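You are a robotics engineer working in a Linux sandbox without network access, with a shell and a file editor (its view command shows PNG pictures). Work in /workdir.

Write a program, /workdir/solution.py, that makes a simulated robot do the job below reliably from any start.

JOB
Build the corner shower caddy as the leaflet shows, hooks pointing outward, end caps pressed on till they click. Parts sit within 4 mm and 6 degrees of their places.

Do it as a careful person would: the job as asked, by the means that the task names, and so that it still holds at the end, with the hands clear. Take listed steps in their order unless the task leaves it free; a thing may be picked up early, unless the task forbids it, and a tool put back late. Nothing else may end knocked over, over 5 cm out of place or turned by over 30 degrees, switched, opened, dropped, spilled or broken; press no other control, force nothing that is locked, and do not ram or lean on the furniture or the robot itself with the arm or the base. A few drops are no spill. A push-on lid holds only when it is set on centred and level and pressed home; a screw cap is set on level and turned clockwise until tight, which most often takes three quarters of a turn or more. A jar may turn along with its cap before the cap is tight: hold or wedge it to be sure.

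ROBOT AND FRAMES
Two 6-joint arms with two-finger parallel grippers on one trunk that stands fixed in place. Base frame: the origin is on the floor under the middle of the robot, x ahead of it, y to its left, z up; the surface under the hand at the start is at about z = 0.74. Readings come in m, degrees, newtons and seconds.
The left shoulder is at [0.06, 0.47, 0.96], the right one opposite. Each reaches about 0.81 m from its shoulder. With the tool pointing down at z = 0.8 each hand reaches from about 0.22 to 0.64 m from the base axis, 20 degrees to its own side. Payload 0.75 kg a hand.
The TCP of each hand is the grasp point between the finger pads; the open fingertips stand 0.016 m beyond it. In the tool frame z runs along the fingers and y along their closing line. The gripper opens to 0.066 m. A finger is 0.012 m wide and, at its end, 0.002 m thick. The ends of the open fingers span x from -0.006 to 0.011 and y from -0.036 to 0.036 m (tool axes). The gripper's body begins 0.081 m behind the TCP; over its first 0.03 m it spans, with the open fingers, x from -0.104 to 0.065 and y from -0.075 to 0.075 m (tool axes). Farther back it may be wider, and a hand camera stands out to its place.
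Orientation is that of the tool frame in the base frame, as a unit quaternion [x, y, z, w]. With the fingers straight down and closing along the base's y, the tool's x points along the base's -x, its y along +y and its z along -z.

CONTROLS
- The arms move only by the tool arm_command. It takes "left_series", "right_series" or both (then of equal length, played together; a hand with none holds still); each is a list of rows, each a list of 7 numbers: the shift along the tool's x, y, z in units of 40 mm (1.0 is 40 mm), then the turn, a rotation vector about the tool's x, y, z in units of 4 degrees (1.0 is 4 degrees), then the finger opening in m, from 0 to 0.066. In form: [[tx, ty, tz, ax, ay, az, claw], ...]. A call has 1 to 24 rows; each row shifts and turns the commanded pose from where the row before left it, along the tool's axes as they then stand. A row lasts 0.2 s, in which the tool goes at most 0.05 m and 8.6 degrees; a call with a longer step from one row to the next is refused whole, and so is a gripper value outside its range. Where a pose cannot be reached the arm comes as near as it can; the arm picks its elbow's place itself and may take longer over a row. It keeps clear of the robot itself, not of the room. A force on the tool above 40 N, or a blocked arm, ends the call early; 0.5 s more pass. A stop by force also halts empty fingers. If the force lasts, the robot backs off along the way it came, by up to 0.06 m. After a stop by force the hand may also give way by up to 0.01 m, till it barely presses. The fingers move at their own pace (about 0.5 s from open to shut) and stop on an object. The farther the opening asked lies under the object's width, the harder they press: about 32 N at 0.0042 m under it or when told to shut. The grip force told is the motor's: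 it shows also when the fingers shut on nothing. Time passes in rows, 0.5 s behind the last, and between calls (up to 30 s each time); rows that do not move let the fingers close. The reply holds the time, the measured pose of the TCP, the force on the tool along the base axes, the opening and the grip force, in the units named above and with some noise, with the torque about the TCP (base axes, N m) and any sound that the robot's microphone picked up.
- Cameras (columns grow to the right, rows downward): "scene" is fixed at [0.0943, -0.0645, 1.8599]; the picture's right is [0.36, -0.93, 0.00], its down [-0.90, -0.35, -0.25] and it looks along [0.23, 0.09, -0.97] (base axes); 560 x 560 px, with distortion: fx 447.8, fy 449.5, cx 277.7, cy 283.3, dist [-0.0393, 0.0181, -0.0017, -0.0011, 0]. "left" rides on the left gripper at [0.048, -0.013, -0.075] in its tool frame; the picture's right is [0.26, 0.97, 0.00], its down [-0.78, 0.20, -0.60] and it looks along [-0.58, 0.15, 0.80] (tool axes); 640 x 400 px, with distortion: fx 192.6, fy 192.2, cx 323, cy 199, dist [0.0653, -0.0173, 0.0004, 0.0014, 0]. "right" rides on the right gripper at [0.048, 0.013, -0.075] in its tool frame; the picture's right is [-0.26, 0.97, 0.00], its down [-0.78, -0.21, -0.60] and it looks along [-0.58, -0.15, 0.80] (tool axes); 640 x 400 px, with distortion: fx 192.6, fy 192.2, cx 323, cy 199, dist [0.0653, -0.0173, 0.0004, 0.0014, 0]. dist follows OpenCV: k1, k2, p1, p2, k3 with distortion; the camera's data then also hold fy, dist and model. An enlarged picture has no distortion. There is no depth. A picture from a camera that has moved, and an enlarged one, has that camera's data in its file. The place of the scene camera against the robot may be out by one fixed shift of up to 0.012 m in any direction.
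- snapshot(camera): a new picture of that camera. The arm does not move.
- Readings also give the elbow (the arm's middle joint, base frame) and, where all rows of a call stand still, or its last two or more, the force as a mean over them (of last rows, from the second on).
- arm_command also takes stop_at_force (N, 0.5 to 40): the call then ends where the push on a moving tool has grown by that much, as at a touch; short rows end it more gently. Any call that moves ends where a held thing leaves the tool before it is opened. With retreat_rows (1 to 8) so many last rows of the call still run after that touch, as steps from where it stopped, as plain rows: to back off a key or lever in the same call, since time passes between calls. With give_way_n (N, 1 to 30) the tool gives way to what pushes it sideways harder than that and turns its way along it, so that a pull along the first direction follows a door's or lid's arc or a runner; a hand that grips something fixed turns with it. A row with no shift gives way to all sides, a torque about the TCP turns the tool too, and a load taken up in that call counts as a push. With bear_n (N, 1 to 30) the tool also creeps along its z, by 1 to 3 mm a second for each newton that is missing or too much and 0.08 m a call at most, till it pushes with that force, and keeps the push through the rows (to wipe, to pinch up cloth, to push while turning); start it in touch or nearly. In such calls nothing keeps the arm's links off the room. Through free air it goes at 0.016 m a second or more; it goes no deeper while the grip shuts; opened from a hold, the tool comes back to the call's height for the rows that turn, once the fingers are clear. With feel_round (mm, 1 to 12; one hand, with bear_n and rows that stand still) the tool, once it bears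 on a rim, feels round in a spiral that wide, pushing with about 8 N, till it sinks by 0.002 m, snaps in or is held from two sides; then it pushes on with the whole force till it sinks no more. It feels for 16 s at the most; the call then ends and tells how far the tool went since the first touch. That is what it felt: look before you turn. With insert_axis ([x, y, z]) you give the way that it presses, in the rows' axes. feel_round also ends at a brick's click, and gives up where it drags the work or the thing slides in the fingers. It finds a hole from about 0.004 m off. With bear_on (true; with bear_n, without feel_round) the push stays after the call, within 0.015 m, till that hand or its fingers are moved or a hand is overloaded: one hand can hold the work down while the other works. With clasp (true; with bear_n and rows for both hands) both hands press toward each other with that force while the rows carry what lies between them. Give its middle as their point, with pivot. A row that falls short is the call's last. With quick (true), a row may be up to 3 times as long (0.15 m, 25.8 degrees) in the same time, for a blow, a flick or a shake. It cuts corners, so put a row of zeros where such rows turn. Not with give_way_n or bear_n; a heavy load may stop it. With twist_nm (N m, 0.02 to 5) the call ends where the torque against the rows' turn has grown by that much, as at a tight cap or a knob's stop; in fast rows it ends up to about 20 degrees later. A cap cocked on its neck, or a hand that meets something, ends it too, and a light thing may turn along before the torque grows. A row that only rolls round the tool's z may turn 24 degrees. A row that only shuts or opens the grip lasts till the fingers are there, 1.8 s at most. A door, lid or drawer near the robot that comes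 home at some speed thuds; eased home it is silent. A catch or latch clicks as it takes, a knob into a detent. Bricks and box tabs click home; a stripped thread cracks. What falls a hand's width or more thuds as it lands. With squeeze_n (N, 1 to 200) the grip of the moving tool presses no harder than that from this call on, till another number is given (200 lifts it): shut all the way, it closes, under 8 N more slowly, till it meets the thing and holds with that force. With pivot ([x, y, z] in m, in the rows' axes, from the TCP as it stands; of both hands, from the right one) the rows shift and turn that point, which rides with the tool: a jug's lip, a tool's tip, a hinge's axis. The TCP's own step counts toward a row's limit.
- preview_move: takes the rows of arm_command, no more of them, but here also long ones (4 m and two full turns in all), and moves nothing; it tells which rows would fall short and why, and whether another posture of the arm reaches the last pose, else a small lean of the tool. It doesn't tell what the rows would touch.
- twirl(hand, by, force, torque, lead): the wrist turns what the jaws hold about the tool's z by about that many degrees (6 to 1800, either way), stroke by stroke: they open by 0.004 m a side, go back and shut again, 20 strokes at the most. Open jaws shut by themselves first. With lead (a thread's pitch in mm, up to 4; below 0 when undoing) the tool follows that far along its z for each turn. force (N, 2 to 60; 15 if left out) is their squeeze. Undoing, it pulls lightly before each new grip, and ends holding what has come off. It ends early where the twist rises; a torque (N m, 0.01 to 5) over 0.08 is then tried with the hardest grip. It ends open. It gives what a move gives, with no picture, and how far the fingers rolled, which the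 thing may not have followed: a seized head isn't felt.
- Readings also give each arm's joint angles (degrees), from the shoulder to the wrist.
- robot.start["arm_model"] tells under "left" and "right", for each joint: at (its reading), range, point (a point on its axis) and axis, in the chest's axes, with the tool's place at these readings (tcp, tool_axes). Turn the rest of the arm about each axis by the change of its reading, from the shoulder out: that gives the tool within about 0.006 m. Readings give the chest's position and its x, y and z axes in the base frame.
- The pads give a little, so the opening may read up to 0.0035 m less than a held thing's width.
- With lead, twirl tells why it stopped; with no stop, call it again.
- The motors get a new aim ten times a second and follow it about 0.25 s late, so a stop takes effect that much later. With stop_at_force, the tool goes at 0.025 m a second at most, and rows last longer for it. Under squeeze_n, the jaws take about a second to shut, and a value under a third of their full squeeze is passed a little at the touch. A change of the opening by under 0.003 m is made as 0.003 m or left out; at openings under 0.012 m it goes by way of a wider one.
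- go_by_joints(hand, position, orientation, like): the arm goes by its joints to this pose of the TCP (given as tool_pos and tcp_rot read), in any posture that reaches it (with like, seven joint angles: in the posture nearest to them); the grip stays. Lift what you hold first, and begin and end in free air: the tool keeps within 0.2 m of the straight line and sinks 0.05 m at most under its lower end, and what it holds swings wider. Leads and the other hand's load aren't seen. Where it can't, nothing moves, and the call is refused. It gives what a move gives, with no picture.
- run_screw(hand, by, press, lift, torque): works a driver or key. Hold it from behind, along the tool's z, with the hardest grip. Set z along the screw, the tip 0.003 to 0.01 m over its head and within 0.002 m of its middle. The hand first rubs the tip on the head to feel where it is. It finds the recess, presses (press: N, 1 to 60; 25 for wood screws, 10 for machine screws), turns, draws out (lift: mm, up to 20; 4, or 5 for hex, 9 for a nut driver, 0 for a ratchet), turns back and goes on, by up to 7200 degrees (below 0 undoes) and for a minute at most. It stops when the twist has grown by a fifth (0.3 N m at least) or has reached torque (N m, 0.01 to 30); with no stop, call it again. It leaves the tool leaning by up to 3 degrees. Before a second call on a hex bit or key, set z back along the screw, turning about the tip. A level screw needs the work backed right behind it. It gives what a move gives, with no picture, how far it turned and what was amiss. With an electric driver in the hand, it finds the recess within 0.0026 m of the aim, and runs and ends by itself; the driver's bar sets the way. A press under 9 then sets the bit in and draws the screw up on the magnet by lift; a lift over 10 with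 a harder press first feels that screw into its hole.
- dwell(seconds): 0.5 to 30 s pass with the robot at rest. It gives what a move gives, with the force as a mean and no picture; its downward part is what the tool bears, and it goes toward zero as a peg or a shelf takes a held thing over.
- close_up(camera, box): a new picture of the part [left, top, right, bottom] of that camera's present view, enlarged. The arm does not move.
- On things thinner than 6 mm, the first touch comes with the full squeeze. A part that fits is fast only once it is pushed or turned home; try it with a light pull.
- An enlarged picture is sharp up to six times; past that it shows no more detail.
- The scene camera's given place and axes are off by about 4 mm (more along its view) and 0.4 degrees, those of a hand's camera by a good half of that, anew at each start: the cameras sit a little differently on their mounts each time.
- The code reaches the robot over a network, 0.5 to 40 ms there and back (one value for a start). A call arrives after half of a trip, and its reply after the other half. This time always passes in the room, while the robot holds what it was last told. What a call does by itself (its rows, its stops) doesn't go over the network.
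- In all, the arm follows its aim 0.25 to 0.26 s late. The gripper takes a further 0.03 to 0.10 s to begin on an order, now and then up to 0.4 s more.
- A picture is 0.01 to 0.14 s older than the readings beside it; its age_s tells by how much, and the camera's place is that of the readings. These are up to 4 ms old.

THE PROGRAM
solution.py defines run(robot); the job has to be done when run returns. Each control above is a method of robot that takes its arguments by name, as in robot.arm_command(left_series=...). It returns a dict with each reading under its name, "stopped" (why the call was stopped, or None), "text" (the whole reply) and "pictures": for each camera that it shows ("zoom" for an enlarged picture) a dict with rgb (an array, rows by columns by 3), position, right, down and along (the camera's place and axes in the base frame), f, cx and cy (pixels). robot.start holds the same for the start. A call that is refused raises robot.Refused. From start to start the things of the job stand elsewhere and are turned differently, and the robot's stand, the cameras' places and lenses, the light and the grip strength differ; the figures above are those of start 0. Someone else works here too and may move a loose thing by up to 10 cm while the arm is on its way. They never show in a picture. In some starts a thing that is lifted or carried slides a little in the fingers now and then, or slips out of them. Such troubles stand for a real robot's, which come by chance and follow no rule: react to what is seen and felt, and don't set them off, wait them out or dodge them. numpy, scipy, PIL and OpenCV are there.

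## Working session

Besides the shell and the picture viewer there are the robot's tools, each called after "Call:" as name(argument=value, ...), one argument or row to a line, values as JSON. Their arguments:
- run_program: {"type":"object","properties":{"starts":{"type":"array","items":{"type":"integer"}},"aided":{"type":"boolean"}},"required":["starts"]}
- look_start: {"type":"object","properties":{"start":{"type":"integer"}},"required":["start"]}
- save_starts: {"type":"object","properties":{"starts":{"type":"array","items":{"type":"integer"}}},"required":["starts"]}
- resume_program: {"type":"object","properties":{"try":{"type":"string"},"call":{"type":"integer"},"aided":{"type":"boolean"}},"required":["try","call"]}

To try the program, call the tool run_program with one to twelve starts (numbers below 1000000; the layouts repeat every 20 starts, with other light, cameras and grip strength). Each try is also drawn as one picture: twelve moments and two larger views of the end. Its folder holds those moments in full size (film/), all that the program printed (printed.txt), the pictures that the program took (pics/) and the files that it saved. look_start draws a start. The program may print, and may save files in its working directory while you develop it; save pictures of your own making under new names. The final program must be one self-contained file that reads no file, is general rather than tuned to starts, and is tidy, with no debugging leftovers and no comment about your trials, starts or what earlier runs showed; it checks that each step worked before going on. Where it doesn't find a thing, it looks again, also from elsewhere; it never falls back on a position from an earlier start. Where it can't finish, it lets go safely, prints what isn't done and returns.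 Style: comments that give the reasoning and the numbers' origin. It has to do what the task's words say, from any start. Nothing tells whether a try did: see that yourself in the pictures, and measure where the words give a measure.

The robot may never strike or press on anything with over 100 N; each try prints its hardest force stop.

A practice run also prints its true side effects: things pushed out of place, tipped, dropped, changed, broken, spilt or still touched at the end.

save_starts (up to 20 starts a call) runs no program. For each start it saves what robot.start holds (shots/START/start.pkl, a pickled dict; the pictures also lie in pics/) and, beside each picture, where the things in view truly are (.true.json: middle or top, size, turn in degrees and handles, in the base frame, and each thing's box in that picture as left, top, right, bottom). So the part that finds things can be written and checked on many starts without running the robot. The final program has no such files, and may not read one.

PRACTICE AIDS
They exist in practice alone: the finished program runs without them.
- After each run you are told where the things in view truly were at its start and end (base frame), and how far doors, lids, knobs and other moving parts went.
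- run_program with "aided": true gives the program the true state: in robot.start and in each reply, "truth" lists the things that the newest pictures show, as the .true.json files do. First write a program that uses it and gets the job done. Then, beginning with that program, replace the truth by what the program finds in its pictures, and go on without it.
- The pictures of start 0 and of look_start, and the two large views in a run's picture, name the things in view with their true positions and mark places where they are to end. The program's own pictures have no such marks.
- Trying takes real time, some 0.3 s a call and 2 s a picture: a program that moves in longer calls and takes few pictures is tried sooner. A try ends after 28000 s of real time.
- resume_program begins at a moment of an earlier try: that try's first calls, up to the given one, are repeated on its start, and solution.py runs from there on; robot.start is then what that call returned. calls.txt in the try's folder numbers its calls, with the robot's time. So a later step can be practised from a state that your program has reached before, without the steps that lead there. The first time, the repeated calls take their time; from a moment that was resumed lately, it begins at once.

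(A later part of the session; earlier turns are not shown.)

Call:
run_program(
  starts=[31,32,33,34,35,36,37,38],
  aided=true,
)

```text
start 31: the program ran to its end; ended at 1235 s after 774 calls; force stops 0; side effects: none; picture: runs/032_start31/film.png
truly, at the start (base frame, m): caddy base middle [0.603, -0.041, 0.753], turned -91.0 degrees; hook shelf middle [0.587, 0.301, 0.75], turned -114.0 degrees; soap shelf middle [0.617, -0.363, 0.75], turned -92.0 degrees; long leg middle [0.366, 0.38, 0.812], turned -90.0 degrees; short leg middle [0.366, 0.33, 0.797], turned -90.0 degrees; long leg middle [0.365, 0.23, 0.812], turned -90.0 degrees; short leg middle [0.365, 0.28, 0.797], turned -90.0 degrees; long leg middle [0.365, 0.18, 0.812], turned -90.0 degrees; short leg middle [0.365, 0.13, 0.797], turned -90.0 degrees; flannel hook middle [0.414, -0.43, 0.777], turned -96.0 degrees; flannel hook middle [0.407, -0.489, 0.777], turned -96.0 degrees; drip pan middle [0.377, 0.054, 0.751], turned 2.0 degrees; soap pan middle [0.39, -0.022, 0.75], turned 0.0 degrees; drain grid middle [0.425, -0.108, 0.752], turned 13.0 degrees; rose soap middle [0.43, -0.197, 0.75], turned 7.0 degrees; brush pot middle [0.34, -0.203, 0.775], turned -100.0 degrees
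truly, at the end (base frame, m): caddy base middle [0.404, -0.05, 0.753], turned -92.0 degrees; hook shelf middle [0.399, -0.05, 0.86], turned -92.0 degrees; soap shelf middle [0.404, -0.05, 0.938], turned -92.0 degrees; long leg middle [0.366, -0.151, 0.812], turned -64.0 degrees; short leg middle [0.366, -0.151, 0.905], turned 148.0 degrees; long leg middle [0.374, 0.054, 0.812], turned -76.0 degrees; short leg middle [0.374, 0.054, 0.905], turned 162.0 degrees; long leg middle [0.473, -0.053, 0.812], turned -151.0 degrees; short leg middle [0.473, -0.052, 0.905], turned -33.0 degrees; flannel hook middle [0.305, 0.012, 0.859], turned -109.0 degrees; flannel hook middle [0.301, -0.105, 0.859], turned -75.0 degrees; drip pan middle [0.374, -0.049, 0.757], turned -92.0 degrees; soap pan middle [0.363, -0.047, 0.942], turned 88.0 degrees; drain grid middle [0.363, -0.046, 0.949], turned -94.0 degrees; rose soap middle [0.364, -0.046, 0.971], turned 85.0 degrees; brush pot middle [0.425, -0.05, 0.967], turned -177.0 degrees

start 32: the program ran to its end; ended at 1142 s after 710 calls; force stops 0; side effects: none; picture: runs/032_start32/film.png
truly, at the start (base frame, m): caddy base middle [0.605, -0.046, 0.753], turned -85.0 degrees; hook shelf middle [0.607, 0.319, 0.75], turned -100.0 degrees; soap shelf middle [0.621, -0.347, 0.75], turned -67.0 degrees; long leg middle [0.388, 0.408, 0.812], turned -82.0 degrees; short leg middle [0.395, 0.359, 0.797], turned -82.0 degrees; long leg middle [0.409, 0.26, 0.812], turned -82.0 degrees; short leg middle [0.402, 0.309, 0.797], turned -82.0 degrees; long leg middle [0.417, 0.21, 0.812], turned -82.0 degrees; short leg middle [0.424, 0.161, 0.797], turned -82.0 degrees; flannel hook middle [0.422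, -0.429, 0.777], turned -91.0 degrees; flannel hook middle [0.421, -0.489, 0.777], turned -91.0 degrees; drip pan middle [0.408, 0.08, 0.751], turned 10.0 degrees; soap pan middle [0.441, -0.016, 0.75], turned 11.0 degrees; drain grid middle [0.444, -0.102, 0.752], turned 11.0 degrees; rose soap middle [0.351, -0.174, 0.75], turned 22.0 degrees; brush pot middle [0.401, -0.312, 0.775], turned -56.0 degrees
truly, at the end (base frame, m): caddy base middle [0.403, -0.006, 0.753], turned -90.0 degrees; hook shelf middle [0.399, -0.006, 0.86], turned -90.0 degrees; soap shelf middle [0.403, -0.005, 0.938], turned -90.0 degrees; long leg middle [0.369, -0.109, 0.812], turned -58.0 degrees; short leg middle [0.369, -0.108, 0.905], turned 150.0 degrees; long leg middle [0.37, 0.097, 0.812], turned -75.0 degrees; short leg middle [0.37, 0.097, 0.905], turned 180.0 degrees; long leg middle [0.472, -0.006, 0.812], turned -46.0 degrees; short leg middle [0.472, -0.006, 0.905], turned -30.0 degrees; flannel hook middle [0.303, 0.053, 0.859], turned -107.0 degrees; flannel hook middle [0.302, -0.065, 0.859], turned -73.0 degrees; drip pan middle [0.375, -0.006, 0.757], turned -90.0 degrees; soap pan middle [0.361, -0.005, 0.942], turned 90.0 degrees; drain grid middle [0.36, -0.006, 0.949], turned 90.0 degrees; rose soap middle [0.36, -0.004, 0.971], turned 89.0 degrees; brush pot middle [0.424, -0.005, 0.967], turned 45.0 degrees

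start 33: the program ran to its end; ended at 1111 s after 687 calls; force stops 0; side effects: none; picture: runs/032_start33/film.png
truly, at the start (base frame, m): caddy base middle [0.583, -0.02, 0.753], turned -84.0 degrees; hook shelf middle [0.629, 0.305, 0.75], turned -95.0 degrees; soap shelf middle [0.581, -0.326, 0.75], turned -81.0 degrees; long leg middle [0.39, 0.422, 0.812], turned -82.0 degrees; short leg middle [0.397, 0.373, 0.797], turned -82.0 degrees; long leg middle [0.412, 0.274, 0.812], turned -82.0 degrees; short leg middle [0.405, 0.323, 0.797], turned -82.0 degrees; long leg middle [0.419, 0.224, 0.812], turned -82.0 degrees; short leg middle [0.427, 0.175, 0.797], turned -82.0 degrees; flannel hook middle [0.398, -0.402, 0.777], turned -80.0 degrees; flannel hook middle [0.408, -0.461, 0.777], turned -80.0 degrees; drip pan middle [0.377, 0.084, 0.751], turned 21.0 degrees; soap pan middle [0.41, -0.023, 0.75], turned 1.0 degrees; drain grid middle [0.37, -0.1, 0.752], turned 3.0 degrees; rose soap middle [0.407, -0.178, 0.75], turned 13.0 degrees; brush pot middle [0.362, -0.263, 0.775], turned -70.0 degrees
truly, at the end (base frame, m): caddy base middle [0.405, -0.006, 0.753], turned -93.0 degrees; hook shelf middle [0.4, -0.006, 0.86], turned -93.0 degrees; soap shelf middle [0.405, -0.006, 0.938], turned -93.0 degrees; long leg middle [0.366, -0.107, 0.812], turned -62.0 degrees; short leg middle [0.366, -0.107, 0.905], turned 146.0 degrees; long leg middle [0.376, 0.097, 0.812], turned -77.0 degrees; short leg middle [0.376, 0.098, 0.905], turned 177.0 degrees; long leg middle [0.474, -0.01, 0.812], turned -47.0 degrees; short leg middle [0.474, -0.009, 0.905], turned -19.0 degrees; flannel hook middle [0.306, 0.057, 0.859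], turned -110.0 degrees; flannel hook middle [0.301, -0.061, 0.859], turned -76.0 degrees; drip pan middle [0.377, -0.006, 0.757], turned -92.0 degrees; soap pan middle [0.364, -0.003, 0.942], turned 87.0 degrees; drain grid middle [0.364, -0.003, 0.949], turned 87.0 degrees; rose soap middle [0.363, -0.004, 0.971], turned 87.0 degrees; brush pot middle [0.425, -0.006, 0.967], turned -131.0 degrees

start 34: the program ran to its end; ended at 1104 s after 697 calls; force stops 0; side effects: none; picture: runs/032_start34/film.png
truly, at the start (base frame, m): caddy base middle [0.565, -0.002, 0.753], turned -91.0 degrees; hook shelf middle [0.577, 0.322, 0.75], turned -101.0 degrees; soap shelf middle [0.606, -0.345, 0.75], turned -90.0 degrees; long leg middle [0.391, 0.426, 0.812], turned -89.0 degrees; short leg middle [0.392, 0.376, 0.797], turned -89.0 degrees; long leg middle [0.393, 0.276, 0.812], turned -89.0 degrees; short leg middle [0.392, 0.326, 0.797], turned -89.0 degrees; long leg middle [0.393, 0.226, 0.812], turned -89.0 degrees; short leg middle [0.394, 0.176, 0.797], turned -89.0 degrees; flannel hook middle [0.394, -0.418, 0.777], turned -72.0 degrees; flannel hook middle [0.412, -0.476, 0.777], turned -72.0 degrees; drip pan middle [0.361, 0.104, 0.751], turned -1.0 degrees; soap pan middle [0.395, -0.01, 0.75], turned -25.0 degrees; drain grid middle [0.382, -0.104, 0.752], turned -13.0 degrees; rose soap middle [0.416, -0.194, 0.75], turned 15.0 degrees; brush pot middle [0.411, -0.282, 0.775], turned -112.0 degrees
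truly, at the end (base frame, m): caddy base middle [0.393, -0.002, 0.753], turned -91.0 degrees; hook shelf middle [0.388, -0.002, 0.86], turned -90.0 degrees; soap shelf middle [0.392, -0.002, 0.938], turned -91.0 degrees; long leg middle [0.358, -0.104, 0.812], turned -59.0 degrees; short leg middle [0.358, -0.105, 0.905], turned -47.0 degrees; long leg middle [0.36, 0.101, 0.812], turned -73.0 degrees; short leg middle [0.36, 0.101, 0.905], turned 152.0 degrees; long leg middle [0.462, -0.003, 0.812], turned -46.0 degrees; short leg middle [0.462, -0.003, 0.905], turned -15.0 degrees; flannel hook middle [0.293, 0.058, 0.859], turned -108.0 degrees; flannel hook middle [0.292, -0.06, 0.859], turned -73.0 degrees; drip pan middle [0.364, -0.001, 0.757], turned -91.0 degrees; soap pan middle [0.35, -0.002, 0.942], turned 89.0 degrees; drain grid middle [0.351, -0.002, 0.949], turned -90.0 degrees; rose soap middle [0.351, -0.002, 0.971], turned 90.0 degrees; brush pot middle [0.413, -0.001, 0.967], turned -20.0 degrees

start 35: the program ran to its end; ended at 1119 s after 706 calls; force stops 0; side effects: none; picture: runs/032_start35/film.png
truly, at the start (base frame, m): caddy base middle [0.57, -0.033, 0.753], turned -95.0 degrees; hook shelf middle [0.544, 0.254, 0.75], turned -90.0 degrees; soap shelf middle [0.58, -0.337, 0.75], turned -93.0 degrees; long leg middle [0.387, 0.416, 0.812], turned -95.0 degrees; short leg middle [0.383, 0.366, 0.797], turned -95.0 degrees; long leg middle [0.375, 0.267, 0.812], turned -95.0 degrees; short leg middle [0.379, 0.317, 0.797], turned -95.0 degrees; long leg middle [0.371, 0.217, 0.812], turned -95.0 degrees; short leg middle [0.367, 0.167, 0.797], turned -95.0 degrees; flannel hook middle [0.414,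 -0.367, 0.777], turned -91.0 degrees; flannel hook middle [0.413, -0.427, 0.777], turned -91.0 degrees; drip pan middle [0.365, 0.079, 0.751], turned -2.0 degrees; soap pan middle [0.38, -0.014, 0.75], turned -5.0 degrees; drain grid middle [0.378, -0.098, 0.752], turned 9.0 degrees; rose soap middle [0.406, -0.177, 0.75], turned -1.0 degrees; brush pot middle [0.353, -0.259, 0.775], turned -108.0 degrees
truly, at the end (base frame, m): caddy base middle [0.4, -0.01, 0.753], turned -91.0 degrees; hook shelf middle [0.396, -0.009, 0.86], turned -91.0 degrees; soap shelf middle [0.4, -0.01, 0.938], turned -91.0 degrees; long leg middle [0.365, -0.112, 0.812], turned -74.0 degrees; short leg middle [0.365, -0.112, 0.905], turned -62.0 degrees; long leg middle [0.368, 0.094, 0.812], turned -73.0 degrees; short leg middle [0.368, 0.094, 0.905], turned 160.0 degrees; long leg middle [0.469, -0.01, 0.812], turned -46.0 degrees; short leg middle [0.47, -0.01, 0.905], turned -18.0 degrees; flannel hook middle [0.3, 0.051, 0.859], turned -108.0 degrees; flannel hook middle [0.298, -0.067, 0.859], turned -74.0 degrees; drip pan middle [0.372, -0.01, 0.757], turned -91.0 degrees; soap pan middle [0.358, -0.009, 0.942], turned 89.0 degrees; drain grid middle [0.359, -0.009, 0.949], turned 89.0 degrees; rose soap middle [0.359, -0.008, 0.971], turned 88.0 degrees; brush pot middle [0.421, -0.009, 0.967], turned -171.0 degrees

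start 36: the program ran to its end; ended at 1113 s after 684 calls; force stops 0; side effects: none; picture: runs/032_start36/film.png
truly, at the start (base frame, m): caddy base middle [0.574, -0.011, 0.753], turned -84.0 degrees; hook shelf middle [0.56, 0.297, 0.75], turned -90.0 degrees; soap shelf middle [0.623, -0.336, 0.75], turned -87.0 degrees; long leg middle [0.42, 0.435, 0.812], turned -93.0 degrees; short leg middle [0.417, 0.385, 0.797], turned -93.0 degrees; long leg middle [0.413, 0.285, 0.812], turned -93.0 degrees; short leg middle [0.415, 0.335, 0.797], turned -93.0 degrees; long leg middle [0.41, 0.235, 0.812], turned -93.0 degrees; short leg middle [0.408, 0.185, 0.797], turned -93.0 degrees; flannel hook middle [0.412, -0.436, 0.777], turned -79.0 degrees; flannel hook middle [0.423, -0.495, 0.777], turned -79.0 degrees; drip pan middle [0.4, 0.073, 0.751], turned 0.0 degrees; soap pan middle [0.385, -0.02, 0.75], turned -7.0 degrees; drain grid middle [0.355, -0.11, 0.752], turned -15.0 degrees; rose soap middle [0.471, -0.197, 0.75], turned -18.0 degrees; brush pot middle [0.444, -0.333, 0.775], turned -107.0 degrees
truly, at the end (base frame, m): caddy base middle [0.405, -0.003, 0.753], turned -91.0 degrees; hook shelf middle [0.4, -0.003, 0.86], turned -91.0 degrees; soap shelf middle [0.406, -0.003, 0.938], turned -91.0 degrees; long leg middle [0.37, -0.105, 0.812], turned -73.0 degrees; short leg middle [0.37, -0.105, 0.905], turned 131.0 degrees; long leg middle [0.373, 0.1, 0.812], turned -76.0 degrees; short leg middle [0.373, 0.101, 0.905], turned 163.0 degrees; long leg middle [0.474, -0.004, 0.812], turned 162.0 degrees; short leg middle [0.475, -0.004, 0.905], turned -32.0 degrees; flannel hook middle [0.305, 0.058, 0.859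], turned -108.0 degrees; flannel hook middle [0.303, -0.06, 0.859], turned -74.0 degrees; drip pan middle [0.378, -0.003, 0.757], turned -91.0 degrees; soap pan middle [0.365, -0.002, 0.942], turned 89.0 degrees; drain grid middle [0.363, 0.0, 0.949], turned 88.0 degrees; rose soap middle [0.365, 0.0, 0.971], turned 87.0 degrees; brush pot middle [0.428, -0.003, 0.967], turned 18.0 degrees

start 37: the program ran to its end; ended at 1103 s after 678 calls; force stops 0; side effects: none; picture: runs/032_start37/film.png
truly, at the start (base frame, m): caddy base middle [0.595, -0.061, 0.753], turned -88.0 degrees; hook shelf middle [0.588, 0.266, 0.75], turned -94.0 degrees; soap shelf middle [0.62, -0.368, 0.75], turned -86.0 degrees; long leg middle [0.345, 0.388, 0.812], turned -80.0 degrees; short leg middle [0.353, 0.339, 0.797], turned -80.0 degrees; long leg middle [0.37, 0.24, 0.812], turned -80.0 degrees; short leg middle [0.362, 0.289, 0.797], turned -80.0 degrees; long leg middle [0.379, 0.191, 0.812], turned -80.0 degrees; short leg middle [0.387, 0.142, 0.797], turned -80.0 degrees; flannel hook middle [0.43, -0.429, 0.777], turned -101.0 degrees; flannel hook middle [0.419, -0.488, 0.777], turned -101.0 degrees; drip pan middle [0.412, 0.067, 0.751], turned 1.0 degrees; soap pan middle [0.406, -0.015, 0.75], turned 2.0 degrees; drain grid middle [0.401, -0.108, 0.752], turned 12.0 degrees; rose soap middle [0.44, -0.177, 0.75], turned -7.0 degrees; brush pot middle [0.39, -0.282, 0.775], turned -75.0 degrees
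truly, at the end (base frame, m): caddy base middle [0.408, -0.043, 0.753], turned -92.0 degrees; hook shelf middle [0.403, -0.043, 0.86], turned -92.0 degrees; soap shelf middle [0.408, -0.042, 0.938], turned -92.0 degrees; long leg middle [0.37, -0.144, 0.812], turned -63.0 degrees; short leg middle [0.37, -0.143, 0.905], turned 165.0 degrees; long leg middle [0.378, 0.061, 0.812], turned -76.0 degrees; short leg middle [0.378, 0.061, 0.905], turned 178.0 degrees; long leg middle [0.477, -0.045, 0.812], turned -151.0 degrees; short leg middle [0.477, -0.046, 0.905], turned -17.0 degrees; flannel hook middle [0.309, 0.02, 0.859], turned -109.0 degrees; flannel hook middle [0.304, -0.097, 0.859], turned -75.0 degrees; drip pan middle [0.379, -0.042, 0.757], turned -92.0 degrees; soap pan middle [0.366, -0.04, 0.942], turned 87.0 degrees; drain grid middle [0.367, -0.04, 0.949], turned 87.0 degrees; rose soap middle [0.367, -0.04, 0.971], turned 87.0 degrees; brush pot middle [0.429, -0.042, 0.967], turned -136.0 degrees

start 38: the program ran to its end; ended at 1095 s after 680 calls; force stops 0; side effects: none; picture: runs/032_start38/film.png
truly, at the start (base frame, m): caddy base middle [0.6, -0.02, 0.753], turned -104.0 degrees; hook shelf middle [0.575, 0.308, 0.75], turned -92.0 degrees; soap shelf middle [0.604, -0.339, 0.75], turned -81.0 degrees; long leg middle [0.385, 0.42, 0.812], turned -91.0 degrees; short leg middle [0.384, 0.37, 0.797], turned -91.0 degrees; long leg middle [0.382, 0.27, 0.812], turned -91.0 degrees; short leg middle [0.383, 0.32, 0.797], turned -91.0 degrees; long leg middle [0.381, 0.22, 0.812], turned -91.0 degrees; short leg middle [0.38, 0.17, 0.797], turned -91.0 degrees; flannel hook middle [0.399, -0.419,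 0.777], turned -72.0 degrees; flannel hook middle [0.418, -0.476, 0.777], turned -72.0 degrees; drip pan middle [0.385, 0.089, 0.751], turned 4.0 degrees; soap pan middle [0.42, -0.014, 0.75], turned -12.0 degrees; drain grid middle [0.384, -0.109, 0.752], turned -2.0 degrees; rose soap middle [0.411, -0.187, 0.75], turned 27.0 degrees; brush pot middle [0.378, -0.279, 0.775], turned -117.0 degrees
truly, at the end (base frame, m): caddy base middle [0.406, -0.009, 0.753], turned -91.0 degrees; hook shelf middle [0.401, -0.008, 0.86], turned -91.0 degrees; soap shelf middle [0.406, -0.008, 0.938], turned -91.0 degrees; long leg middle [0.371, -0.111, 0.812], turned -72.0 degrees; short leg middle [0.371, -0.11, 0.905], turned 149.0 degrees; long leg middle [0.374, 0.094, 0.812], turned -75.0 degrees; short leg middle [0.373, 0.094, 0.905], turned 165.0 degrees; long leg middle [0.475, -0.009, 0.812], turned 164.0 degrees; short leg middle [0.475, -0.01, 0.905], turned -17.0 degrees; flannel hook middle [0.306, 0.052, 0.859], turned -108.0 degrees; flannel hook middle [0.304, -0.066, 0.859], turned -74.0 degrees; drip pan middle [0.377, -0.009, 0.757], turned -91.0 degrees; soap pan middle [0.365, -0.008, 0.942], turned 89.0 degrees; drain grid middle [0.365, -0.007, 0.949], turned -92.0 degrees; rose soap middle [0.365, -0.007, 0.971], turned 88.0 degrees; brush pot middle [0.425, -0.008, 0.967], turned -174.0 degrees
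```

```bash
cd /workdir && for s in 31 32 33 34 35 36 37 38; do echo == $s; grep -E "MISHAP|DROPPING|PRINT|TEXT|PRESS HOME|FALLEN|SEAT|HAND OVER" runs/032_start$s/log.txt | grep -v "PRINT.*Mishap" | cut -c1-170; done; OMP_NUM_THREADS=1 timeout 300 python3 dev/tgrid.py 032; cat dev/tgrid.py
```

```text
== 31
 37  219 MISHAP the legs are not where the rack should have them
 64  266 MISHAP the legs are not where the rack should have them
561 1031   TEXT ['heard: snap']
594 1088   TEXT ['heard: snap']
624 1144   TEXT ['heard: snap']
708 1290   TEXT ['stopped in row 1 (right hand): the held thing left the tool; the commanded pose is now the measured one']
708 1290 MISHAP the left arm stopped in row 1 (right hand): the held thing left the tool; the commanded pose is now the measured one
710 1292 MISHAP the drain grid has left the fingers
774 1412 PRINT The caddy is built.
== 32
525  975   TEXT ['heard: snap']
566 1059   TEXT ['heard: snap']
594 1113   TEXT ['heard: snap']
710 1326 PRINT The caddy is built.
== 33
512  939   TEXT ['heard: snap']
543 1018   TEXT ['heard: snap']
572 1077   TEXT ['heard: snap']
687 1294 PRINT The caddy is built.
== 34
 33  195 MISHAP the legs are not where the rack should have them
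508  917   TEXT ['heard: snap']
546 1001   TEXT ['heard: snap']
579 1068   TEXT ['heard: snap']
697 1274 PRINT The caddy is built.
== 35
464  867 MISHAP the soap shelf is not where it was
533  995   TEXT ['heard: snap']
564 1064   TEXT ['heard: snap']
595 1126   TEXT ['heard: snap']
706 1328 PRINT The caddy is built.
== 36
 40  229 MISHAP the drain grid is not where it was
508  953   TEXT ['heard: snap']
536 1018   TEXT ['heard: snap']
565 1080   TEXT ['heard: snap']
684 1303 PRINT The caddy is built.
== 37
 45  265 MISHAP the soap is not where it was
500  982   TEXT ['heard: snap']
537 1055   TEXT ['heard: snap']
566 1114   TEXT ['heard: snap']
678 1324 PRINT The caddy is built.
== 38
481  910   TEXT ['heard: snap']
526  999   TEXT ['heard: snap']
557 1066   TEXT ['heard: snap']
680 1281 PRINT The caddy is built.
start31 654 soap pan lower -2 [ 0.01  0.53 -0.4 ] [1.1,  [('soap pan', array([-0.1,  0.7, -0.5]))]
start31 681 brush pot lower -2 [ 0.38  0.87 -0.31] [1.0,  [('soap pan', array([ 0.1,  0.8, -0.5])), ('brush pot', array([ 0.1,  0.6, -0.7]))]
start31 745 drain grid lower 1.5 [0.45 0.   0.79] [0.4, -0 [('soap pan', array([-0.2,  0.8, -0.2])), ('brush pot', array([ 0.2,  0.6, -0.5])), ('drain grid', array([-0.3,  0.5, -0. ]))]
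start31 768 soap lower 0.5 [1.01 0.23 0.34] [3.3, 3. [('soap pan', array([-0. ,  1. , -0.2])), ('brush pot', array([ 0.3,  0.7, -0.5])), ('drain grid', array([ 0.1,  0.8, -0.2])), ('soap', array([1.4, 0.4, 0.6]))]
start32 626 soap pan lower -2 [ 0.18  1.07 -0.21] [3.5,  [('soap pan', array([-0.1,  1.2,  0. ]))]
start32 655 brush pot lower -2 [ 0.12  0.12 -0.77] [2.2,  [('soap pan', array([ 0. ,  0.8, -0.4])), ('brush pot', array([ 0.6,  0.6, -0.6]))]
start32 681 drain grid lower 1.5 [ 0.57 -0.36  3.16] [1.3, [('soap pan', array([-0.1,  0.7, -0.2])), ('brush pot', array([ 0.6,  0.6, -0.6])), ('drain grid', array([-1.8, -1.5,  0. ]))]
start32 704 soap lower 0.5 [-0.19  1.27  0.77] [3.2, [('soap pan', array([-0.1,  0.9, -0.2])), ('brush pot', array([ 0.6,  0.7, -0.5])), ('drain grid', array([-1.9, -1.4, -0.1])), ('soap', array([-0.3,  1.1,  0.6]))]
start33 605 soap pan lower -2 [ 0.22  2.31 -0.07] [4.4,  [('soap pan', array([-0.2,  1. , -0.3]))]
start33 631 brush pot lower -2 [ 0.36  2.86 -0.24] [3.9,  [('soap pan', array([-0.2,  1.1, -0.4])), ('brush pot', array([-0.2,  1. , -0.5]))]
start33 658 drain grid lower 1.5 [ 0.2  -0.15  0.33] [2.7, [('soap pan', array([-0.3,  0.9, -0.2])), ('brush pot', array([-0.1,  0.9, -0.5])), ('drain grid', array([ 0. , -0.2, -0. ]))]
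start33 681 soap lower 0.5 [-0.59 -0.64  0.52] [-2.1 [('soap pan', array([-0.3,  0.8, -0.3])), ('brush pot', array([-0.1,  1. , -0.4])), ('drain grid', array([-0.1, -0.2, -0.2])), ('soap', array([-0.7, -0.8,  1. ]))]
start34 609 soap pan lower -2 [-0.21 -0.29 -0.4 ] [-2.7, [('soap pan', array([-0.5,  0.1, -0.2]))]
start34 638 brush pot lower -2 [ 0.25  0.56 -0.55] [-2.7, [('soap pan', array([-0.5, -0. , -0.4])), ('brush pot', array([ 0.1,  0.9, -0.6]))]
start34 666 drain grid lower 1.5 [1.42 0.21 1.35] [1.9, 1. [('soap pan', array([-1. , -0.2, -0.3])), ('brush pot', array([ 0.3,  0.9, -0.6])), ('drain grid', array([ 1.1, -0.2,  0.1]))]
start34 691 soap lower 0.5 [0.06 0.19 0.78] [0.1, 0. [('soap pan', array([-1.1, -0.3, -0.4])), ('brush pot', array([ 0.4,  1.1, -0.5])), ('drain grid', array([ 1.2, -0.1, -0. ])), ('soap', array([ 0.2, -0.1,  0.9]))]
start35 624 soap pan lower -2 [-0.2   0.09  0.83] [2.5,  [('soap pan', array([-0.8, -0.5, -0.6]))]
start35 650 brush pot lower -2 [ 1.28  2.69 -0.39] [2.1,  [('soap pan', array([-0.8, -0.2, -0.5])), ('brush pot', array([ 0.3,  1.1, -0.7]))]
start35 678 drain grid lower 1.5 [ 0.01 -0.13  1.67] [2.1, [('soap pan', array([-1. , -0.2, -0.3])), ('brush pot', array([ 0.3,  1. , -0.6])), ('drain grid', array([ 0.6,  0.1, -0. ]))]
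start35 700 soap lower 0.5 [0.5  0.91 0.71] [0.4, 1. [('soap pan', array([-1. , -0.3, -0.4])), ('brush pot', array([ 0.3,  1.2, -0.6])), ('drain grid', array([ 0.6,  0.1, -0.1])), ('soap', array([0.6, 0.7, 0.8]))]
start36 596 soap pan lower -2 [-0.66  0.33 -0.28] [-2.6, [('soap pan', array([-0.6,  1.2, -0.2]))]
start36 622 brush pot lower -2 [ 0.31  2.56 -0.36] [5.4,  [('soap pan', array([-0.6,  1. , -0.4])), ('brush pot', array([ 0.1,  1. , -0.7]))]
start36 653 drain grid lower 1.5 [-0.98  1.45  1.66] [0.3, [('soap pan', array([-0.3,  0.9, -0.2])), ('brush pot', array([-0.2,  0.9, -0.6])), ('drain grid', array([-1.2,  1.1, -0.1]))]
start36 678 soap lower 0.5 [0.82 1.22 0.16] [7.5, 8. [('soap pan', array([-0.2,  1. , -0.2])), ('brush pot', array([ 0.2,  0.9, -0.5])), ('drain grid', array([-1.3,  1.5, -0.2])), ('soap', array([0.7, 0.9, 0.8]))]
start37 595 soap pan lower -2 [-0.38  0.75 -0.25] [1.8,  [('soap pan', array([-0.2,  0.8, -0.4]))]
start37 622 brush pot lower -2 [ 1.15  1.77 -0.1 ] [3.5,  [('soap pan', array([-0.1,  0.8, -0.5])), ('brush pot', array([ 0.6,  1.2, -0.6]))]
start37 649 drain grid lower 1.5 [0.25 0.26 0.53] [2.2, 0. [('soap pan', array([-0.6,  0.6, -0.2])), ('brush pot', array([ 0.6,  1. , -0.5])), ('drain grid', array([0.8, 0.4, 0. ]))]
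start37 672 soap lower 0.5 [ 0.13 -0.26  0.61] [1.4, [('soap pan', array([-0.7,  0.5, -0.2])), ('brush pot', array([ 0.6,  1.1, -0.6])), ('drain grid', array([ 0.9,  0.5, -0.1])), ('soap', array([ 0.4, -0.4,  0.6]))]
start38 587 soap pan lower -2 [-0.2   0.49 -0.4 ] [3.1,  [('soap pan', array([-0.1,  0.3, -0.6]))]
start38 620 brush pot lower -2 [-0.95  0.95 -0.25] [-0.7, [('soap pan', array([ 0.1,  0.5, -0.5])), ('brush pot', array([-0.8,  0.5, -0.8]))]
start38 650 drain grid lower 1.5 [-0.41  0.12  1.71] [-1.1 [('soap pan', array([ 0.3,  0.5, -0.1])), ('brush pot', array([-0.9,  0.5, -0.7])), ('drain grid', array([-0.1,  0.7, -0.1]))]
start38 674 soap lower 0.5 [-0.06 -0.05  0.79] [1.2, [('soap pan', array([ 0.4,  0.3, -0.2])), ('brush pot', array([-0.9,  0.6, -0.5])), ('drain grid', array([-0.3,  0.9, -0.1])), ('soap', array([0.2, 0. , 0.9]))]
import sys,glob,re;sys.path.insert(0,'/workdir/dev')
import harness,numpy as np
m=harness.load()
for run in sorted(glob.glob('/workdir/runs/'+sys.argv[1]+'*')):
    L=open(run+'/log.txt').read().split('\n')
    snaps=sorted(glob.glob(run+'/v/*_step.pkl')+glob.glob(run+'/v/*_mishap.pkl'))
    for i,l in enumerate(L):
        g=re.match(r' *(\d+) .*CHECK (drain grid|soap pan|soap|brush pot) \[',l)
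        if not g: continue
        n=int(g[1]);f=[s for s in snaps if int(s.split('/')[-1][:4])>=n][0]
        last=[x for x in L[:i] if ' lower ' in x][-1]
        b,F=m.dev.unsnap(f,None)
        out=[(p.things[0].name,((p.things[0].T-p.T)[:3,3]*1e3).round(1)) for p in F.places[-4:] if p.on.thing and np.linalg.norm((p.things[0].T-p.T)[:3,3])<.02]
        print(run[-7:],n,g[2],last[13:48],out)
```

```bash
cd /workdir && cat dev/s2_parts.py
```

```text
# ---------------------------------------------------------------------------
# The kit. Sizes are in millimetres, measured from enlarged pictures of the parts.
# Each part's origin is in the middle of its underside and its z points up.
# ---------------------------------------------------------------------------

TABLE_COLOUR = (140, 126, 100)
STEEL = (170, 165, 150)  # mirrors its surroundings, so its tone is never relied on
GREY, SLATE, BLACK, WHITE = (92, 96, 98), (66, 66, 66), (32, 32, 32), (180, 180, 175)
TEAL, BLUE, YELLOW = (35, 130, 122), (36, 70, 150), (195, 150, 18)
PINK, ORANGE, WOOD = (185, 118, 135), (190, 90, 22), (140, 102, 62)

# A tray is a quarter circle of 180 mm radius; its corner lies on +y, its arc towards -y.
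TRAY_RADIUS, TRAY_CORNER, TRAY_WALL, TRAY_HEIGHT, TRAY_FLOOR = 180.2, 90.0, 3.1, 20.0, 4.0
POSTS = [(0.0, 67.1), (-102.5, -35.5), (102.5, -35.5)]
BASE_FEET, PAD_TOP, PEG_TOP, BUSH_TOP = 2.0, 10.0, 26.0, 8.0
LONG_LEG, SHORT_LEG, SPIGOT = 100.0, 70.0, 24.0
DRIP_SEAT_Y, SOAP_SEAT_Y, POT_SEAT_Y = -30.0, -43.0, 19.0
SOCKETS = [shift(0, TRAY_CORNER) @ turn("z", a) @ shift(0, -188, TRAY_HEIGHT) for a in (-17, 17)]
HOOK_PIN, GRID_SEAT, GRID_HEIGHT = 14.6, 3.9, 25.0
RACK_PLACES = [shift(x, 0, 10) for x in range(-125, 126, 50)]
BOARD_HOOKS = [shift(x, 35, 48.4) @ turn("x", 2) for x in (-30, 30)]
BOARD_CAPS = [shift(x, -34.3, 10) for x in (-46.7, 0, 46.7)]


def tray_outline(inset, radius):
    """The quarter circle, drawn in by inset, with its three corners rounded."""
    angle = np.linspace(-135, -45, 13) * DEG
    corners = np.r_[[[0, 0]], TRAY_RADIUS * np.c_[np.cos(angle), np.sin(angle)]]
    normals = unit(np.roll(corners, -1, 0) - corners)[:, ::-1] * [1, -1]
    points = []
    for corner, before, after in zip(corners, np.roll(normals, 1, 0), normals):
        mitre = (before + after) / (1 + before @ after)
        if before @ after > 0.5:
            points.append([corner - inset * mitre])
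        else:
            arc = np.arctan2(before[1], before[0]) + np.linspace(0, np.arccos(before @ after), 5)
            points.append(corner - (inset + radius) * mitre + radius * np.c_[np.cos(arc), np.sin(arc)])
    return np.concatenate(points) + [0, TRAY_CORNER]


def tray(colour, z=0.0):
    outer, inner = tray_outline(0, 8.2), tray_outline(TRAY_WALL, 5)
    return Solid(closed([level(outer, 0), level(outer, TRAY_HEIGHT), level(inner, TRAY_HEIGHT),
                         level(inner, TRAY_FLOOR)]), colour, shift(z=z))


def pan_seat(pan_length, colour, at):
    """A 6 mm high frame that leaves 0.6 mm round a pan."""
    outer, inner = oblong(pan_length + 9.2, 65.2, 0.3), oblong(pan_length + 1.2, 57.2, 7.3)
    return Solid([level(outer, 0), level(outer, 6), level(inner, 6), level(inner, 0)], colour, at)


def base_solids():
    floor = BASE_FEET + TRAY_FLOOR
    peg = lathe([(12.5, floor), (12.5, PAD_TOP - 0.3), (6, PAD_TOP), (6, PEG_TOP - 1.5), (4.5, PEG_TOP),
                 (0, PEG_TOP)])
    return [tray(GREY, BASE_FEET), pan_seat(110, GREY, shift(0, DRIP_SEAT_Y, floor)),
            *(Solid(peg, GREY, shift(x, y)) for x, y in POSTS)]


def shelf_solids(colour):
    bush = lathe([(12.4, TRAY_FLOOR), (12.4, BUSH_TOP - 0.4), (6.45, BUSH_TOP - 0.4), (6.45, 0)])
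    slot = level(oblong(2.8, 33.8, steps=0) + [0, -145.1], TRAY_FLOOR + 0.05)
    return [tray(colour), *(Solid(bush, colour, shift(x, y)) for x, y in POSTS),
            *(Solid([slot, hub(slot)], BLACK, shift(0, TRAY_CORNER) @ turn("z", a)) for a in range(-28, 29, 7))]


def hook_shelf_solids():
    outer, bore = oblong(16, 16.5, steps=0) + [0, 0.75], oblong(8.8, 8.8, steps=0)
    socket = [level(outer, -16.5), level(outer, -0.7), level(bore, -0.7), level(bore, -16.5)]
    return shelf_solids(TEAL) + [Solid(socket, TEAL, at) for at in SOCKETS]


def soap_shelf_solids():
    ring = lathe([(27.4, 0), (27.4, 6.3), (24.4, 6.3), (24.4, 0)])
    return shelf_solids(WHITE) + [pan_seat(85, WHITE, shift(0, SOAP_SEAT_Y, TRAY_FLOOR)),
                                  Solid(ring, WHITE, shift(0, POT_SEAT_Y, TRAY_FLOOR))]


def leg_solids(height):
    top = height + SPIGOT
    return [Solid(lathe([(0, 0), (10, 0), (10, height - 0.6), (9.4, height), (0, height)]), STEEL),
            Solid(lathe([(5.95, height), (5.95, top - 1.5), (4.5, top), (0, top)]), SLATE)]


def pan_solids(pan_length, height, colour):
    profile = [(4, 0), (1.9, 0.9), (1, 3), (0, height), (2, height), (3, 6), (3.5, 4), (5, 2.5), (7, 2)]
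    return [Solid(closed([level(oblong(pan_length - 2 * d, 56 - 2 * d, 8.7 - d), z) for d, z in profile]), colour)]


def hook_solids():
    """The hook's origin is where its pin meets its head; the hook itself points to -y."""
    boxes = [((-7, 7), (-16, 6), (0, 12), 1.9), ((-5, 5), (-15.8, -11.2), (-33.5, 1), 1.1),
             ((-5, 5), (-33.7, -11.2), (-33.5, -29.4), 1.1), ((-5, 5), (-33.7, -29.1), (-33.5, -16.7), 1.1),
             ((-4, 4), (-4, 4), (-HOOK_PIN, 1), 1.0)]
    return [Solid(block(*box), ORANGE) for box in boxes]


def cap_solids():
    angle = np.arange(-15, 91, 15) * DEG
    knob = zip(10.95 * np.cos(angle), 22.7 + 10.5 * np.sin(angle))
    return [Solid(lathe([(0, 0), (10, 0), (9.55, 13.5), *knob]), BLACK)]


def grid_solids():
    fins = [block((x, x + 3.85), (-22.9, 22.9), (7.8, GRID_HEIGHT))[1:] for x in np.linspace(-35, 31.15, 8)]
    return [Solid(rings, WHITE) for rings in [block((-35, 35), (-22.9, 22.9), (0, 7.8)), *fins]]


def pot_solids():
    return [Solid(lathe([(0, 0), (22.6, 0), (26, 70), (24, 70), (20.6, 3), (0, 3)], 40), YELLOW)]


def soap_solids():
    return [Solid(block((-31, 31), (-20, 20), (0, 20), 6, 4), PINK)]


def rack_solids():
    return [Solid(block((-145.8, 145.8), (-28, 28), (0, 10), 1), WOOD)]


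def board_solids():
    posts = [block((x - 8.3, x + 8.3), (26.5, 43), (10, 48)) for x in (-30, 30)]
    return [Solid(rings, WOOD) for rings in [block((-71, 71), (-52.3, 52.3), (0, 10), 1), *posts]]


# Sections of a finger in tool axes: z, its limits in x, and its limits outward from the opening.
FINGER = [(-81, -15.8, 19.1, 6.5, 25.3), (-60.7, -17.3, 20.6, 7.0, 25.1), (-57, -23.7, 26.1, 6.5, 25.1),
          (-52, -24.1, 29.6, 6.1, 24.0), (-47, -22.9, 26.3, 5.9, 24.0), (-40.1, -20.4, 19.9, 5.2, 24.0),
          (-27, -15.7, 17.2, 3.95, 20.0), (-10, -9.8, 13.9, 2.3, 12.65), (14.8, -0.9, 9.1, -0.1, 1.5)]
# The rest of the hand as boxes: slide rail, motor, camera, and the bracket opposite the camera.
HAND_BOXES = [((-26, 26), (-76, 76), (-112, -79)), ((-30, 30), (-24, 24), (-215, -112)),
              ((26, 66), (-28, 28), (-100, -70)), ((-108, -30), (-27, 27), (-150, -95))]
HAND = [Solid(block(*box), BLACK) for box in HAND_BOXES]
PINCH = shift(3, 0, 10)  # where things are taken: the fingertips end 6 mm farther on and 7 mm to each side


def finger_solids(opening):
    rings = closed([level([(x1, y1), (x0, y1), (x0, y0), (x1, y0)], z) for z, x0, x1, y0, y1 in FINGER])
    return [Solid(rings, BLACK, np.diag([1.0, side, 1, 1]) @ shift(0, opening / 2)) for side in (1, -1)]


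HAND_CLOUD = surface(HAND, 12)
FINGER_CLOUD = surface(finger_solids(0)[:1], 4)


def finger_cloud(opening):
    one = FINGER_CLOUD + [0, opening * MM / 2, 0]
    return np.r_[one, one * [1, -1, 1]]
```

```bash
cd /workdir && for s in 31 34 32 35; do echo == $s; grep -A1 -E " legs " runs/032_start$s/log.txt | grep -v -E "MISHAP|Mishap" | cut -c1-170| head -12; done; ls runs/032_start31/v | head -80 | tr '\n' ' '; grep -n -B22 -m1 "MISHAP" runs/032_start34/log.txt | cut -c1-150
```

```text
== 31
 37  219 legs [[0.15 0.09 0.1  0.3  0.28 0.12]
 [0.22 0.12 0.12 0.15 0.14 0.12]]
 39  220   travel left [0.31 0.23 1.03] room 25.0 via 1.03 [-45. -11. 109.   4.  68.   3.]
--
 64  266 legs [[0.14 0.12 0.15 0.25 0.27 0.15]
 [0.31 0.15 0.15 0.16 0.18 0.15]]
 66  268   travel left [0.3  0.23 1.03] room 25.0 via 1.03 [-47. -12. 109.   4.  69.   3.]
--
 91  300 legs [[0.29 0.93 0.92 0.45 0.31 0.9 ]
 [0.9  0.39 0.41 0.89 0.88 0.36]]
== 34
 33  195 legs [[0.14 0.16 0.09 0.38 0.15 0.18]
 [0.16 0.04 0.02 0.07 0.18 0.12]]
 35  197   travel left [0.33 0.27 1.04] room 25.0 via 1.04 [-37. -13. 108.   0.  72.  -2.]
--
 60  243 legs [[0.4  0.92 0.88 0.45 0.39 0.94]
 [0.91 0.39 0.4  0.89 0.93 0.4 ]]
== 32
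 52  270 legs [[0.29 0.92 0.88 0.37 0.3  0.92]
 [0.89 0.41 0.41 0.88 0.9  0.41]]
== 35
 32  187 legs [[0.31 0.92 0.91 0.41 0.33 0.9 ]
 [0.93 0.39 0.36 0.92 0.89 0.37]]
0000_step.pkl 0005a_find.jpg 0005a_survey.jpg 0008a_find.jpg 0008a_survey.jpg 0011a_find.jpg 0012a_find.jpg 0013a_find.jpg 0014a_find.jpg 0014a_survey.jpg 0018a_find.jpg 0018a_survey.jpg 0021a_find.jpg 0022a_find.jpg 0023a_find.jpg 0024a_find.jpg 0024a_survey.jpg 0026a_survey.jpg 0028a_survey.jpg 0031a_find.jpg 0031a_survey.jpg 0034a_find.jpg 0034a_survey.jpg 0037_mishap.pkl 0042_step.pkl 0042a_find.jpg 0042a_survey.jpg 0046a_survey.jpg 0048a_survey.jpg 0050a_survey.jpg 0053a_survey.jpg 0055a_survey.jpg 0057a_survey.jpg 0059a_survey.jpg 0061a_survey.jpg 0064_mishap.pkl 0069_step.pkl 0069a_find.jpg 0069a_survey.jpg 0073a_survey.jpg 0075a_survey.jpg 0077a_survey.jpg 0080a_survey.jpg 0082a_survey.jpg 0084a_survey.jpg 0086a_survey.jpg 0088a_survey.jpg 0091_step.pkl 0091a_legs.jpg 0094_look.pkl 0094a_pick_brush_pot.jpg 0101_look.pkl 0101a_hover_brush_pot.jpg 0108_step.pkl 0110_look.pkl 0110a_pick_soap.jpg 0116_look.pkl 0116a_hover_soap.jpg 0124_step.pkl 0126_look.pkl 0126a_pick_drain_grid.jpg 0132_look.pkl 0132a_hover_drain_grid.jpg 0139_step.pkl 0141_look.pkl 0141a_pick_soap_pan.jpg 0148_look.pkl 0148a_hover_soap_pan.jpg 0155_step.pkl 0159_look.pkl 0159a_pick_drip_pan.jpg 0167_look.pkl 0167a_hover_drip_pan.jpg 0174_step.pkl 0177_look.pkl 0177a_pick_base.jpg 0191_look.pkl 0191_step.pkl 0191a_check_base.jpg 0191b_check_base.jpg 256- 29  185    match ['board', 'hook'] [0.16 0.27 0.27]
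257- 29  186    match ['board', 'hook'] [0.2  0.82]
258- 29  187    match ['board', 'hook'] [0.17 0.2  0.26]
259- 30  188    match ['board', 'hook'] [0.86]
260- 30  188    CONFIRM board 0.86 [ 0.38 -0.46  0.74] 0
261- 30  189   travel left [0.23 0.23 1.04] room 25.0 via 1.04 [-74. -19. 118.  30.  74. -81.]
262- 32  193    match ['hook shelf', 'soap shelf'] [0.8]
263- 33  194    match ['hook shelf', 'soap shelf'] [0.86]
264- 33  194    match ['long leg'] [0.14]
265- 33  194    match ['short leg'] [0.16]
266- 33  194    match ['long leg'] [0.16]
267- 33  194    match ['short leg'] [0.04]
268- 33  194    match ['long leg'] [0.09]
269- 33  194    match ['short leg'] [0.02]
270- 33  195    match ['long leg'] [0.38]
271- 33  195    match ['short leg'] [0.07]
272- 33  195    match ['long leg'] [0.15]
273- 33  195    match ['short leg'] [0.18]
274- 33  195    match ['long leg'] [0.18]
275- 33  195    match ['short leg'] [0.12]
276- 33  195 legs [[0.14 0.16 0.09 0.38 0.15 0.18]
277- [0.16 0.04 0.02 0.07 0.18 0.12]]
278: 33  195 MISHAP the legs are not where the rack should have them
```

```bash
cd /workdir && grep -E "CONFIRM rack|guesses rack" runs/032_start3[14]/log.txt | cut -c1-220; grep -h "CONFIRM rack" runs/03*/log.txt | cut -c1-100
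```

```text
runs/032_start31/log.txt:  5   33   guesses rack [] []
runs/032_start31/log.txt:  8   65   guesses rack 0.30685443 [(array([ 0.44, -0.54]), [96])]
runs/032_start31/log.txt: 14  110   guesses rack [] []
runs/032_start31/log.txt: 18  133   guesses rack [] []
runs/032_start31/log.txt: 23  164   guesses rack 0.5661142 [(array([0.36, 0.24]), [84]), (array([0.37, 0.19]), [108])]
runs/032_start31/log.txt: 24  170    CONFIRM rack 0.69 [0.36 0.17 0.74] 0
runs/032_start31/log.txt: 41  223   guesses rack 0.57658464 [(array([0.37, 0.25]), [84]), (array([0.35, 0.19]), [72])]
runs/032_start31/log.txt: 42  228    CONFIRM rack 0.67 [0.36 0.19 0.74] 0
runs/032_start31/log.txt: 68  270   guesses rack 0.5871885 [(array([0.36, 0.25]), [84]), (array([0.35, 0.19]), [72])]
runs/032_start31/log.txt: 69  271    CONFIRM rack 0.83 [0.36 0.25 0.74] 0
runs/032_start34/log.txt:  5   41   guesses rack 0.50214756 [(array([0.41, 0.28]), [84]), (array([0.4 , 0.22]), [96]), (array([0.37, 0.16]), [72])]
runs/032_start34/log.txt:  9   75   guesses rack 0.2975661 [(array([ 0.42, -0.44]), [96]), (array([ 0.43, -0.52]), [108])]
runs/032_start34/log.txt: 13  105   guesses rack [] []
runs/032_start34/log.txt: 16  122   guesses rack [] []
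runs/032_start34/log.txt: 20  152   guesses rack 0.5943748 [(array([0.39, 0.3 ]), [84]), (array([0.38, 0.25]), [72])]
runs/032_start34/log.txt: 21  159    CONFIRM rack 0.7 [0.39 0.23 0.74] 0
runs/032_start34/log.txt: 37  201   guesses rack 0.6218718 [(array([0.39, 0.3 ]), [96]), (array([0.38, 0.24]), [72])]
runs/032_start34/log.txt: 38  202    CONFIRM rack 0.83 [0.39 0.3  0.74] 0
 32  181    CONFIRM rack 0.81 [0.31 0.32 0.74] 0
 23  178    CONFIRM rack 0.85 [0.41 0.28 0.74] 0
 31  234    CONFIRM rack 0.83 [0.42 0.32 0.74] 0
 27  199    CONFIRM rack 0.75 [0.41 0.29 0.74] 0
 27  212    CONFIRM rack 0.75 [0.39 0.26 0.74] 0
 29  181    CONFIRM rack 0.74 [0.37 0.3  0.74] 0
 24  191    CONFIRM rack 0.83 [0.41 0.26 0.74] 0
 26  165    CONFIRM rack 0.84 [0.39 0.29 0.74] 0
 32  152    CONFIRM rack 0.82 [0.31 0.32 0.74] 0
 24  162    CONFIRM rack 0.85 [0.41 0.28 0.74] 0
 28  187    CONFIRM rack 0.83 [0.42 0.32 0.74] 0
 27  177    CONFIRM rack 0.76 [0.41 0.3  0.74] 0
 29  153    CONFIRM rack 0.75 [0.37 0.3  0.74] 0
  8   52    CONFIRM rack 0.78 [0.42 0.29 0.74] 0
 26  142    CONFIRM rack 0.74 [0.38 0.27 0.74] 0
 24  152    CONFIRM rack 0.68 [0.36 0.19 0.74] 0
 42  206    CONFIRM rack 0.76 [0.36 0.25 0.74] 0
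 24  170    CONFIRM rack 0.69 [0.36 0.17 0.74] 0
 42  228    CONFIRM rack 0.67 [0.36 0.19 0.74] 0
 69  271    CONFIRM rack 0.83 [0.36 0.25 0.74] 0
 23  170    CONFIRM rack 0.81 [0.41 0.29 0.74] 0
  6   44    CONFIRM rack 0.54 [0.41 0.23 0.74] 0
 29  215    CONFIRM rack 0.75 [0.4  0.31 0.74] 0
 21  159    CONFIRM rack 0.7 [0.39 0.23 0.74] 0
 38  202    CONFIRM rack 0.83 [0.39 0.3  0.74] 0
 26  170    CONFIRM rack 0.75 [0.38 0.29 0.74] 0
 20  142    CONFIRM rack 0.81 [0.41 0.31 0.74] 0
 29  222    CONFIRM rack 0.76 [0.36 0.27 0.74] 0
 28  184    CONFIRM rack 0.75 [0.38 0.3  0.74] 0
```

```bash
cd /workdir && grep -A12 "23  164   guesses rack" runs/032_start31/log.txt | cut -c1-150;  grep -A8 "41  223   guesses rack" runs/032_start31/log.txt | cut -c1-150; grep -A8 "20  152   guesses rack" runs/032_start34/log.txt | cut -c1-150; python3 mont.py /tmp/m.jpg 2 0.8 runs/032_start31/v/0024a_find.jpg runs/032_start31/v/0024a_survey.jpg runs/032_start31/v/0069a_find.jpg runs/032_start31/v/0069a_survey.jpg
```

```text
 23  164   guesses rack 0.5661142 [(array([0.36, 0.24]), [84]), (array([0.37, 0.19]), [108])]
 23  164    match ['rack'] [0.76]
 23  164    try lead rack [0.36 0.25]
 23  164    match ['rack'] [0.21 0.6 ]
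 24  170    match ['rack'] [0.68 0.67 0.65 0.68 0.69 0.68]
 24  170    CONFIRM rack 0.69 [0.36 0.17 0.74] 0
 24  170   travel right [ 0.3  -0.21  1.03] room 25.0 via 1.0 [ 47. -10. 108.  -1.  68.   2.]
 26  176    match ['hook shelf', 'base'] [0.6  0.6  0.6  0.62 0.59 0.61]
 26  177   guesses soap shelf 0.6331085 [(array([ 0.6 , -0.38]), [60, 120, 24, -12])]
 26  179    match ['soap shelf'] [0.23 0.28 0.3  0.29 0.3 ]
 26  180    match ['soap shelf'] [0.26 0.31 0.34 0.34 0.31 0.33]
 26  182    match ['soap shelf'] [0.23 0.33 0.33 0.28 0.29 0.33]
 26  183    match ['soap shelf'] [0.21 0.27 0.34 0.35 0.36]
 41  223   guesses rack 0.57658464 [(array([0.37, 0.25]), [84]), (array([0.35, 0.19]), [72])]
 41  223    match ['rack'] [0.72]
 41  223    try lead rack [0.36 0.25]
 41  223    match ['rack'] [0.11 0.61]
 42  228    match ['rack'] [0.65 0.67 0.67 0.67 0.67 0.67]
 42  228    CONFIRM rack 0.67 [0.36 0.19 0.74] 0
 43  231    match [0] [0.37 0.51 0.5  0.45 0.44 0.49]
 43  231   CAL left 0.51 [-9.67 -3.25  3.8 ]
 43  233    match [0] [0.5  0.46 0.46 0.57 0.53 0.59]
 20  152   guesses rack 0.5943748 [(array([0.39, 0.3 ]), [84]), (array([0.38, 0.25]), [72])]
 20  152    match ['rack'] [0.87]
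 20  152    try lead rack [0.39 0.3 ]
 20  152    match ['rack'] [0.09 0.69]
 21  159    match ['rack'] [0.7  0.7  0.7  0.69 0.69 0.7 ]
 21  159    CONFIRM rack 0.7 [0.39 0.23 0.74] 0
 21  159   travel right [ 0.3  -0.21  1.03] room 25.0 via 1.0 [ 47.  -9. 108.  -0.  69.  -3.]
 23  161    match ['hook shelf', 'base'] [0.75]
 23  162   guesses soap shelf 0.633602 [(array([ 0.59, -0.35]), [60, 120, 156, 24, -48])]
```

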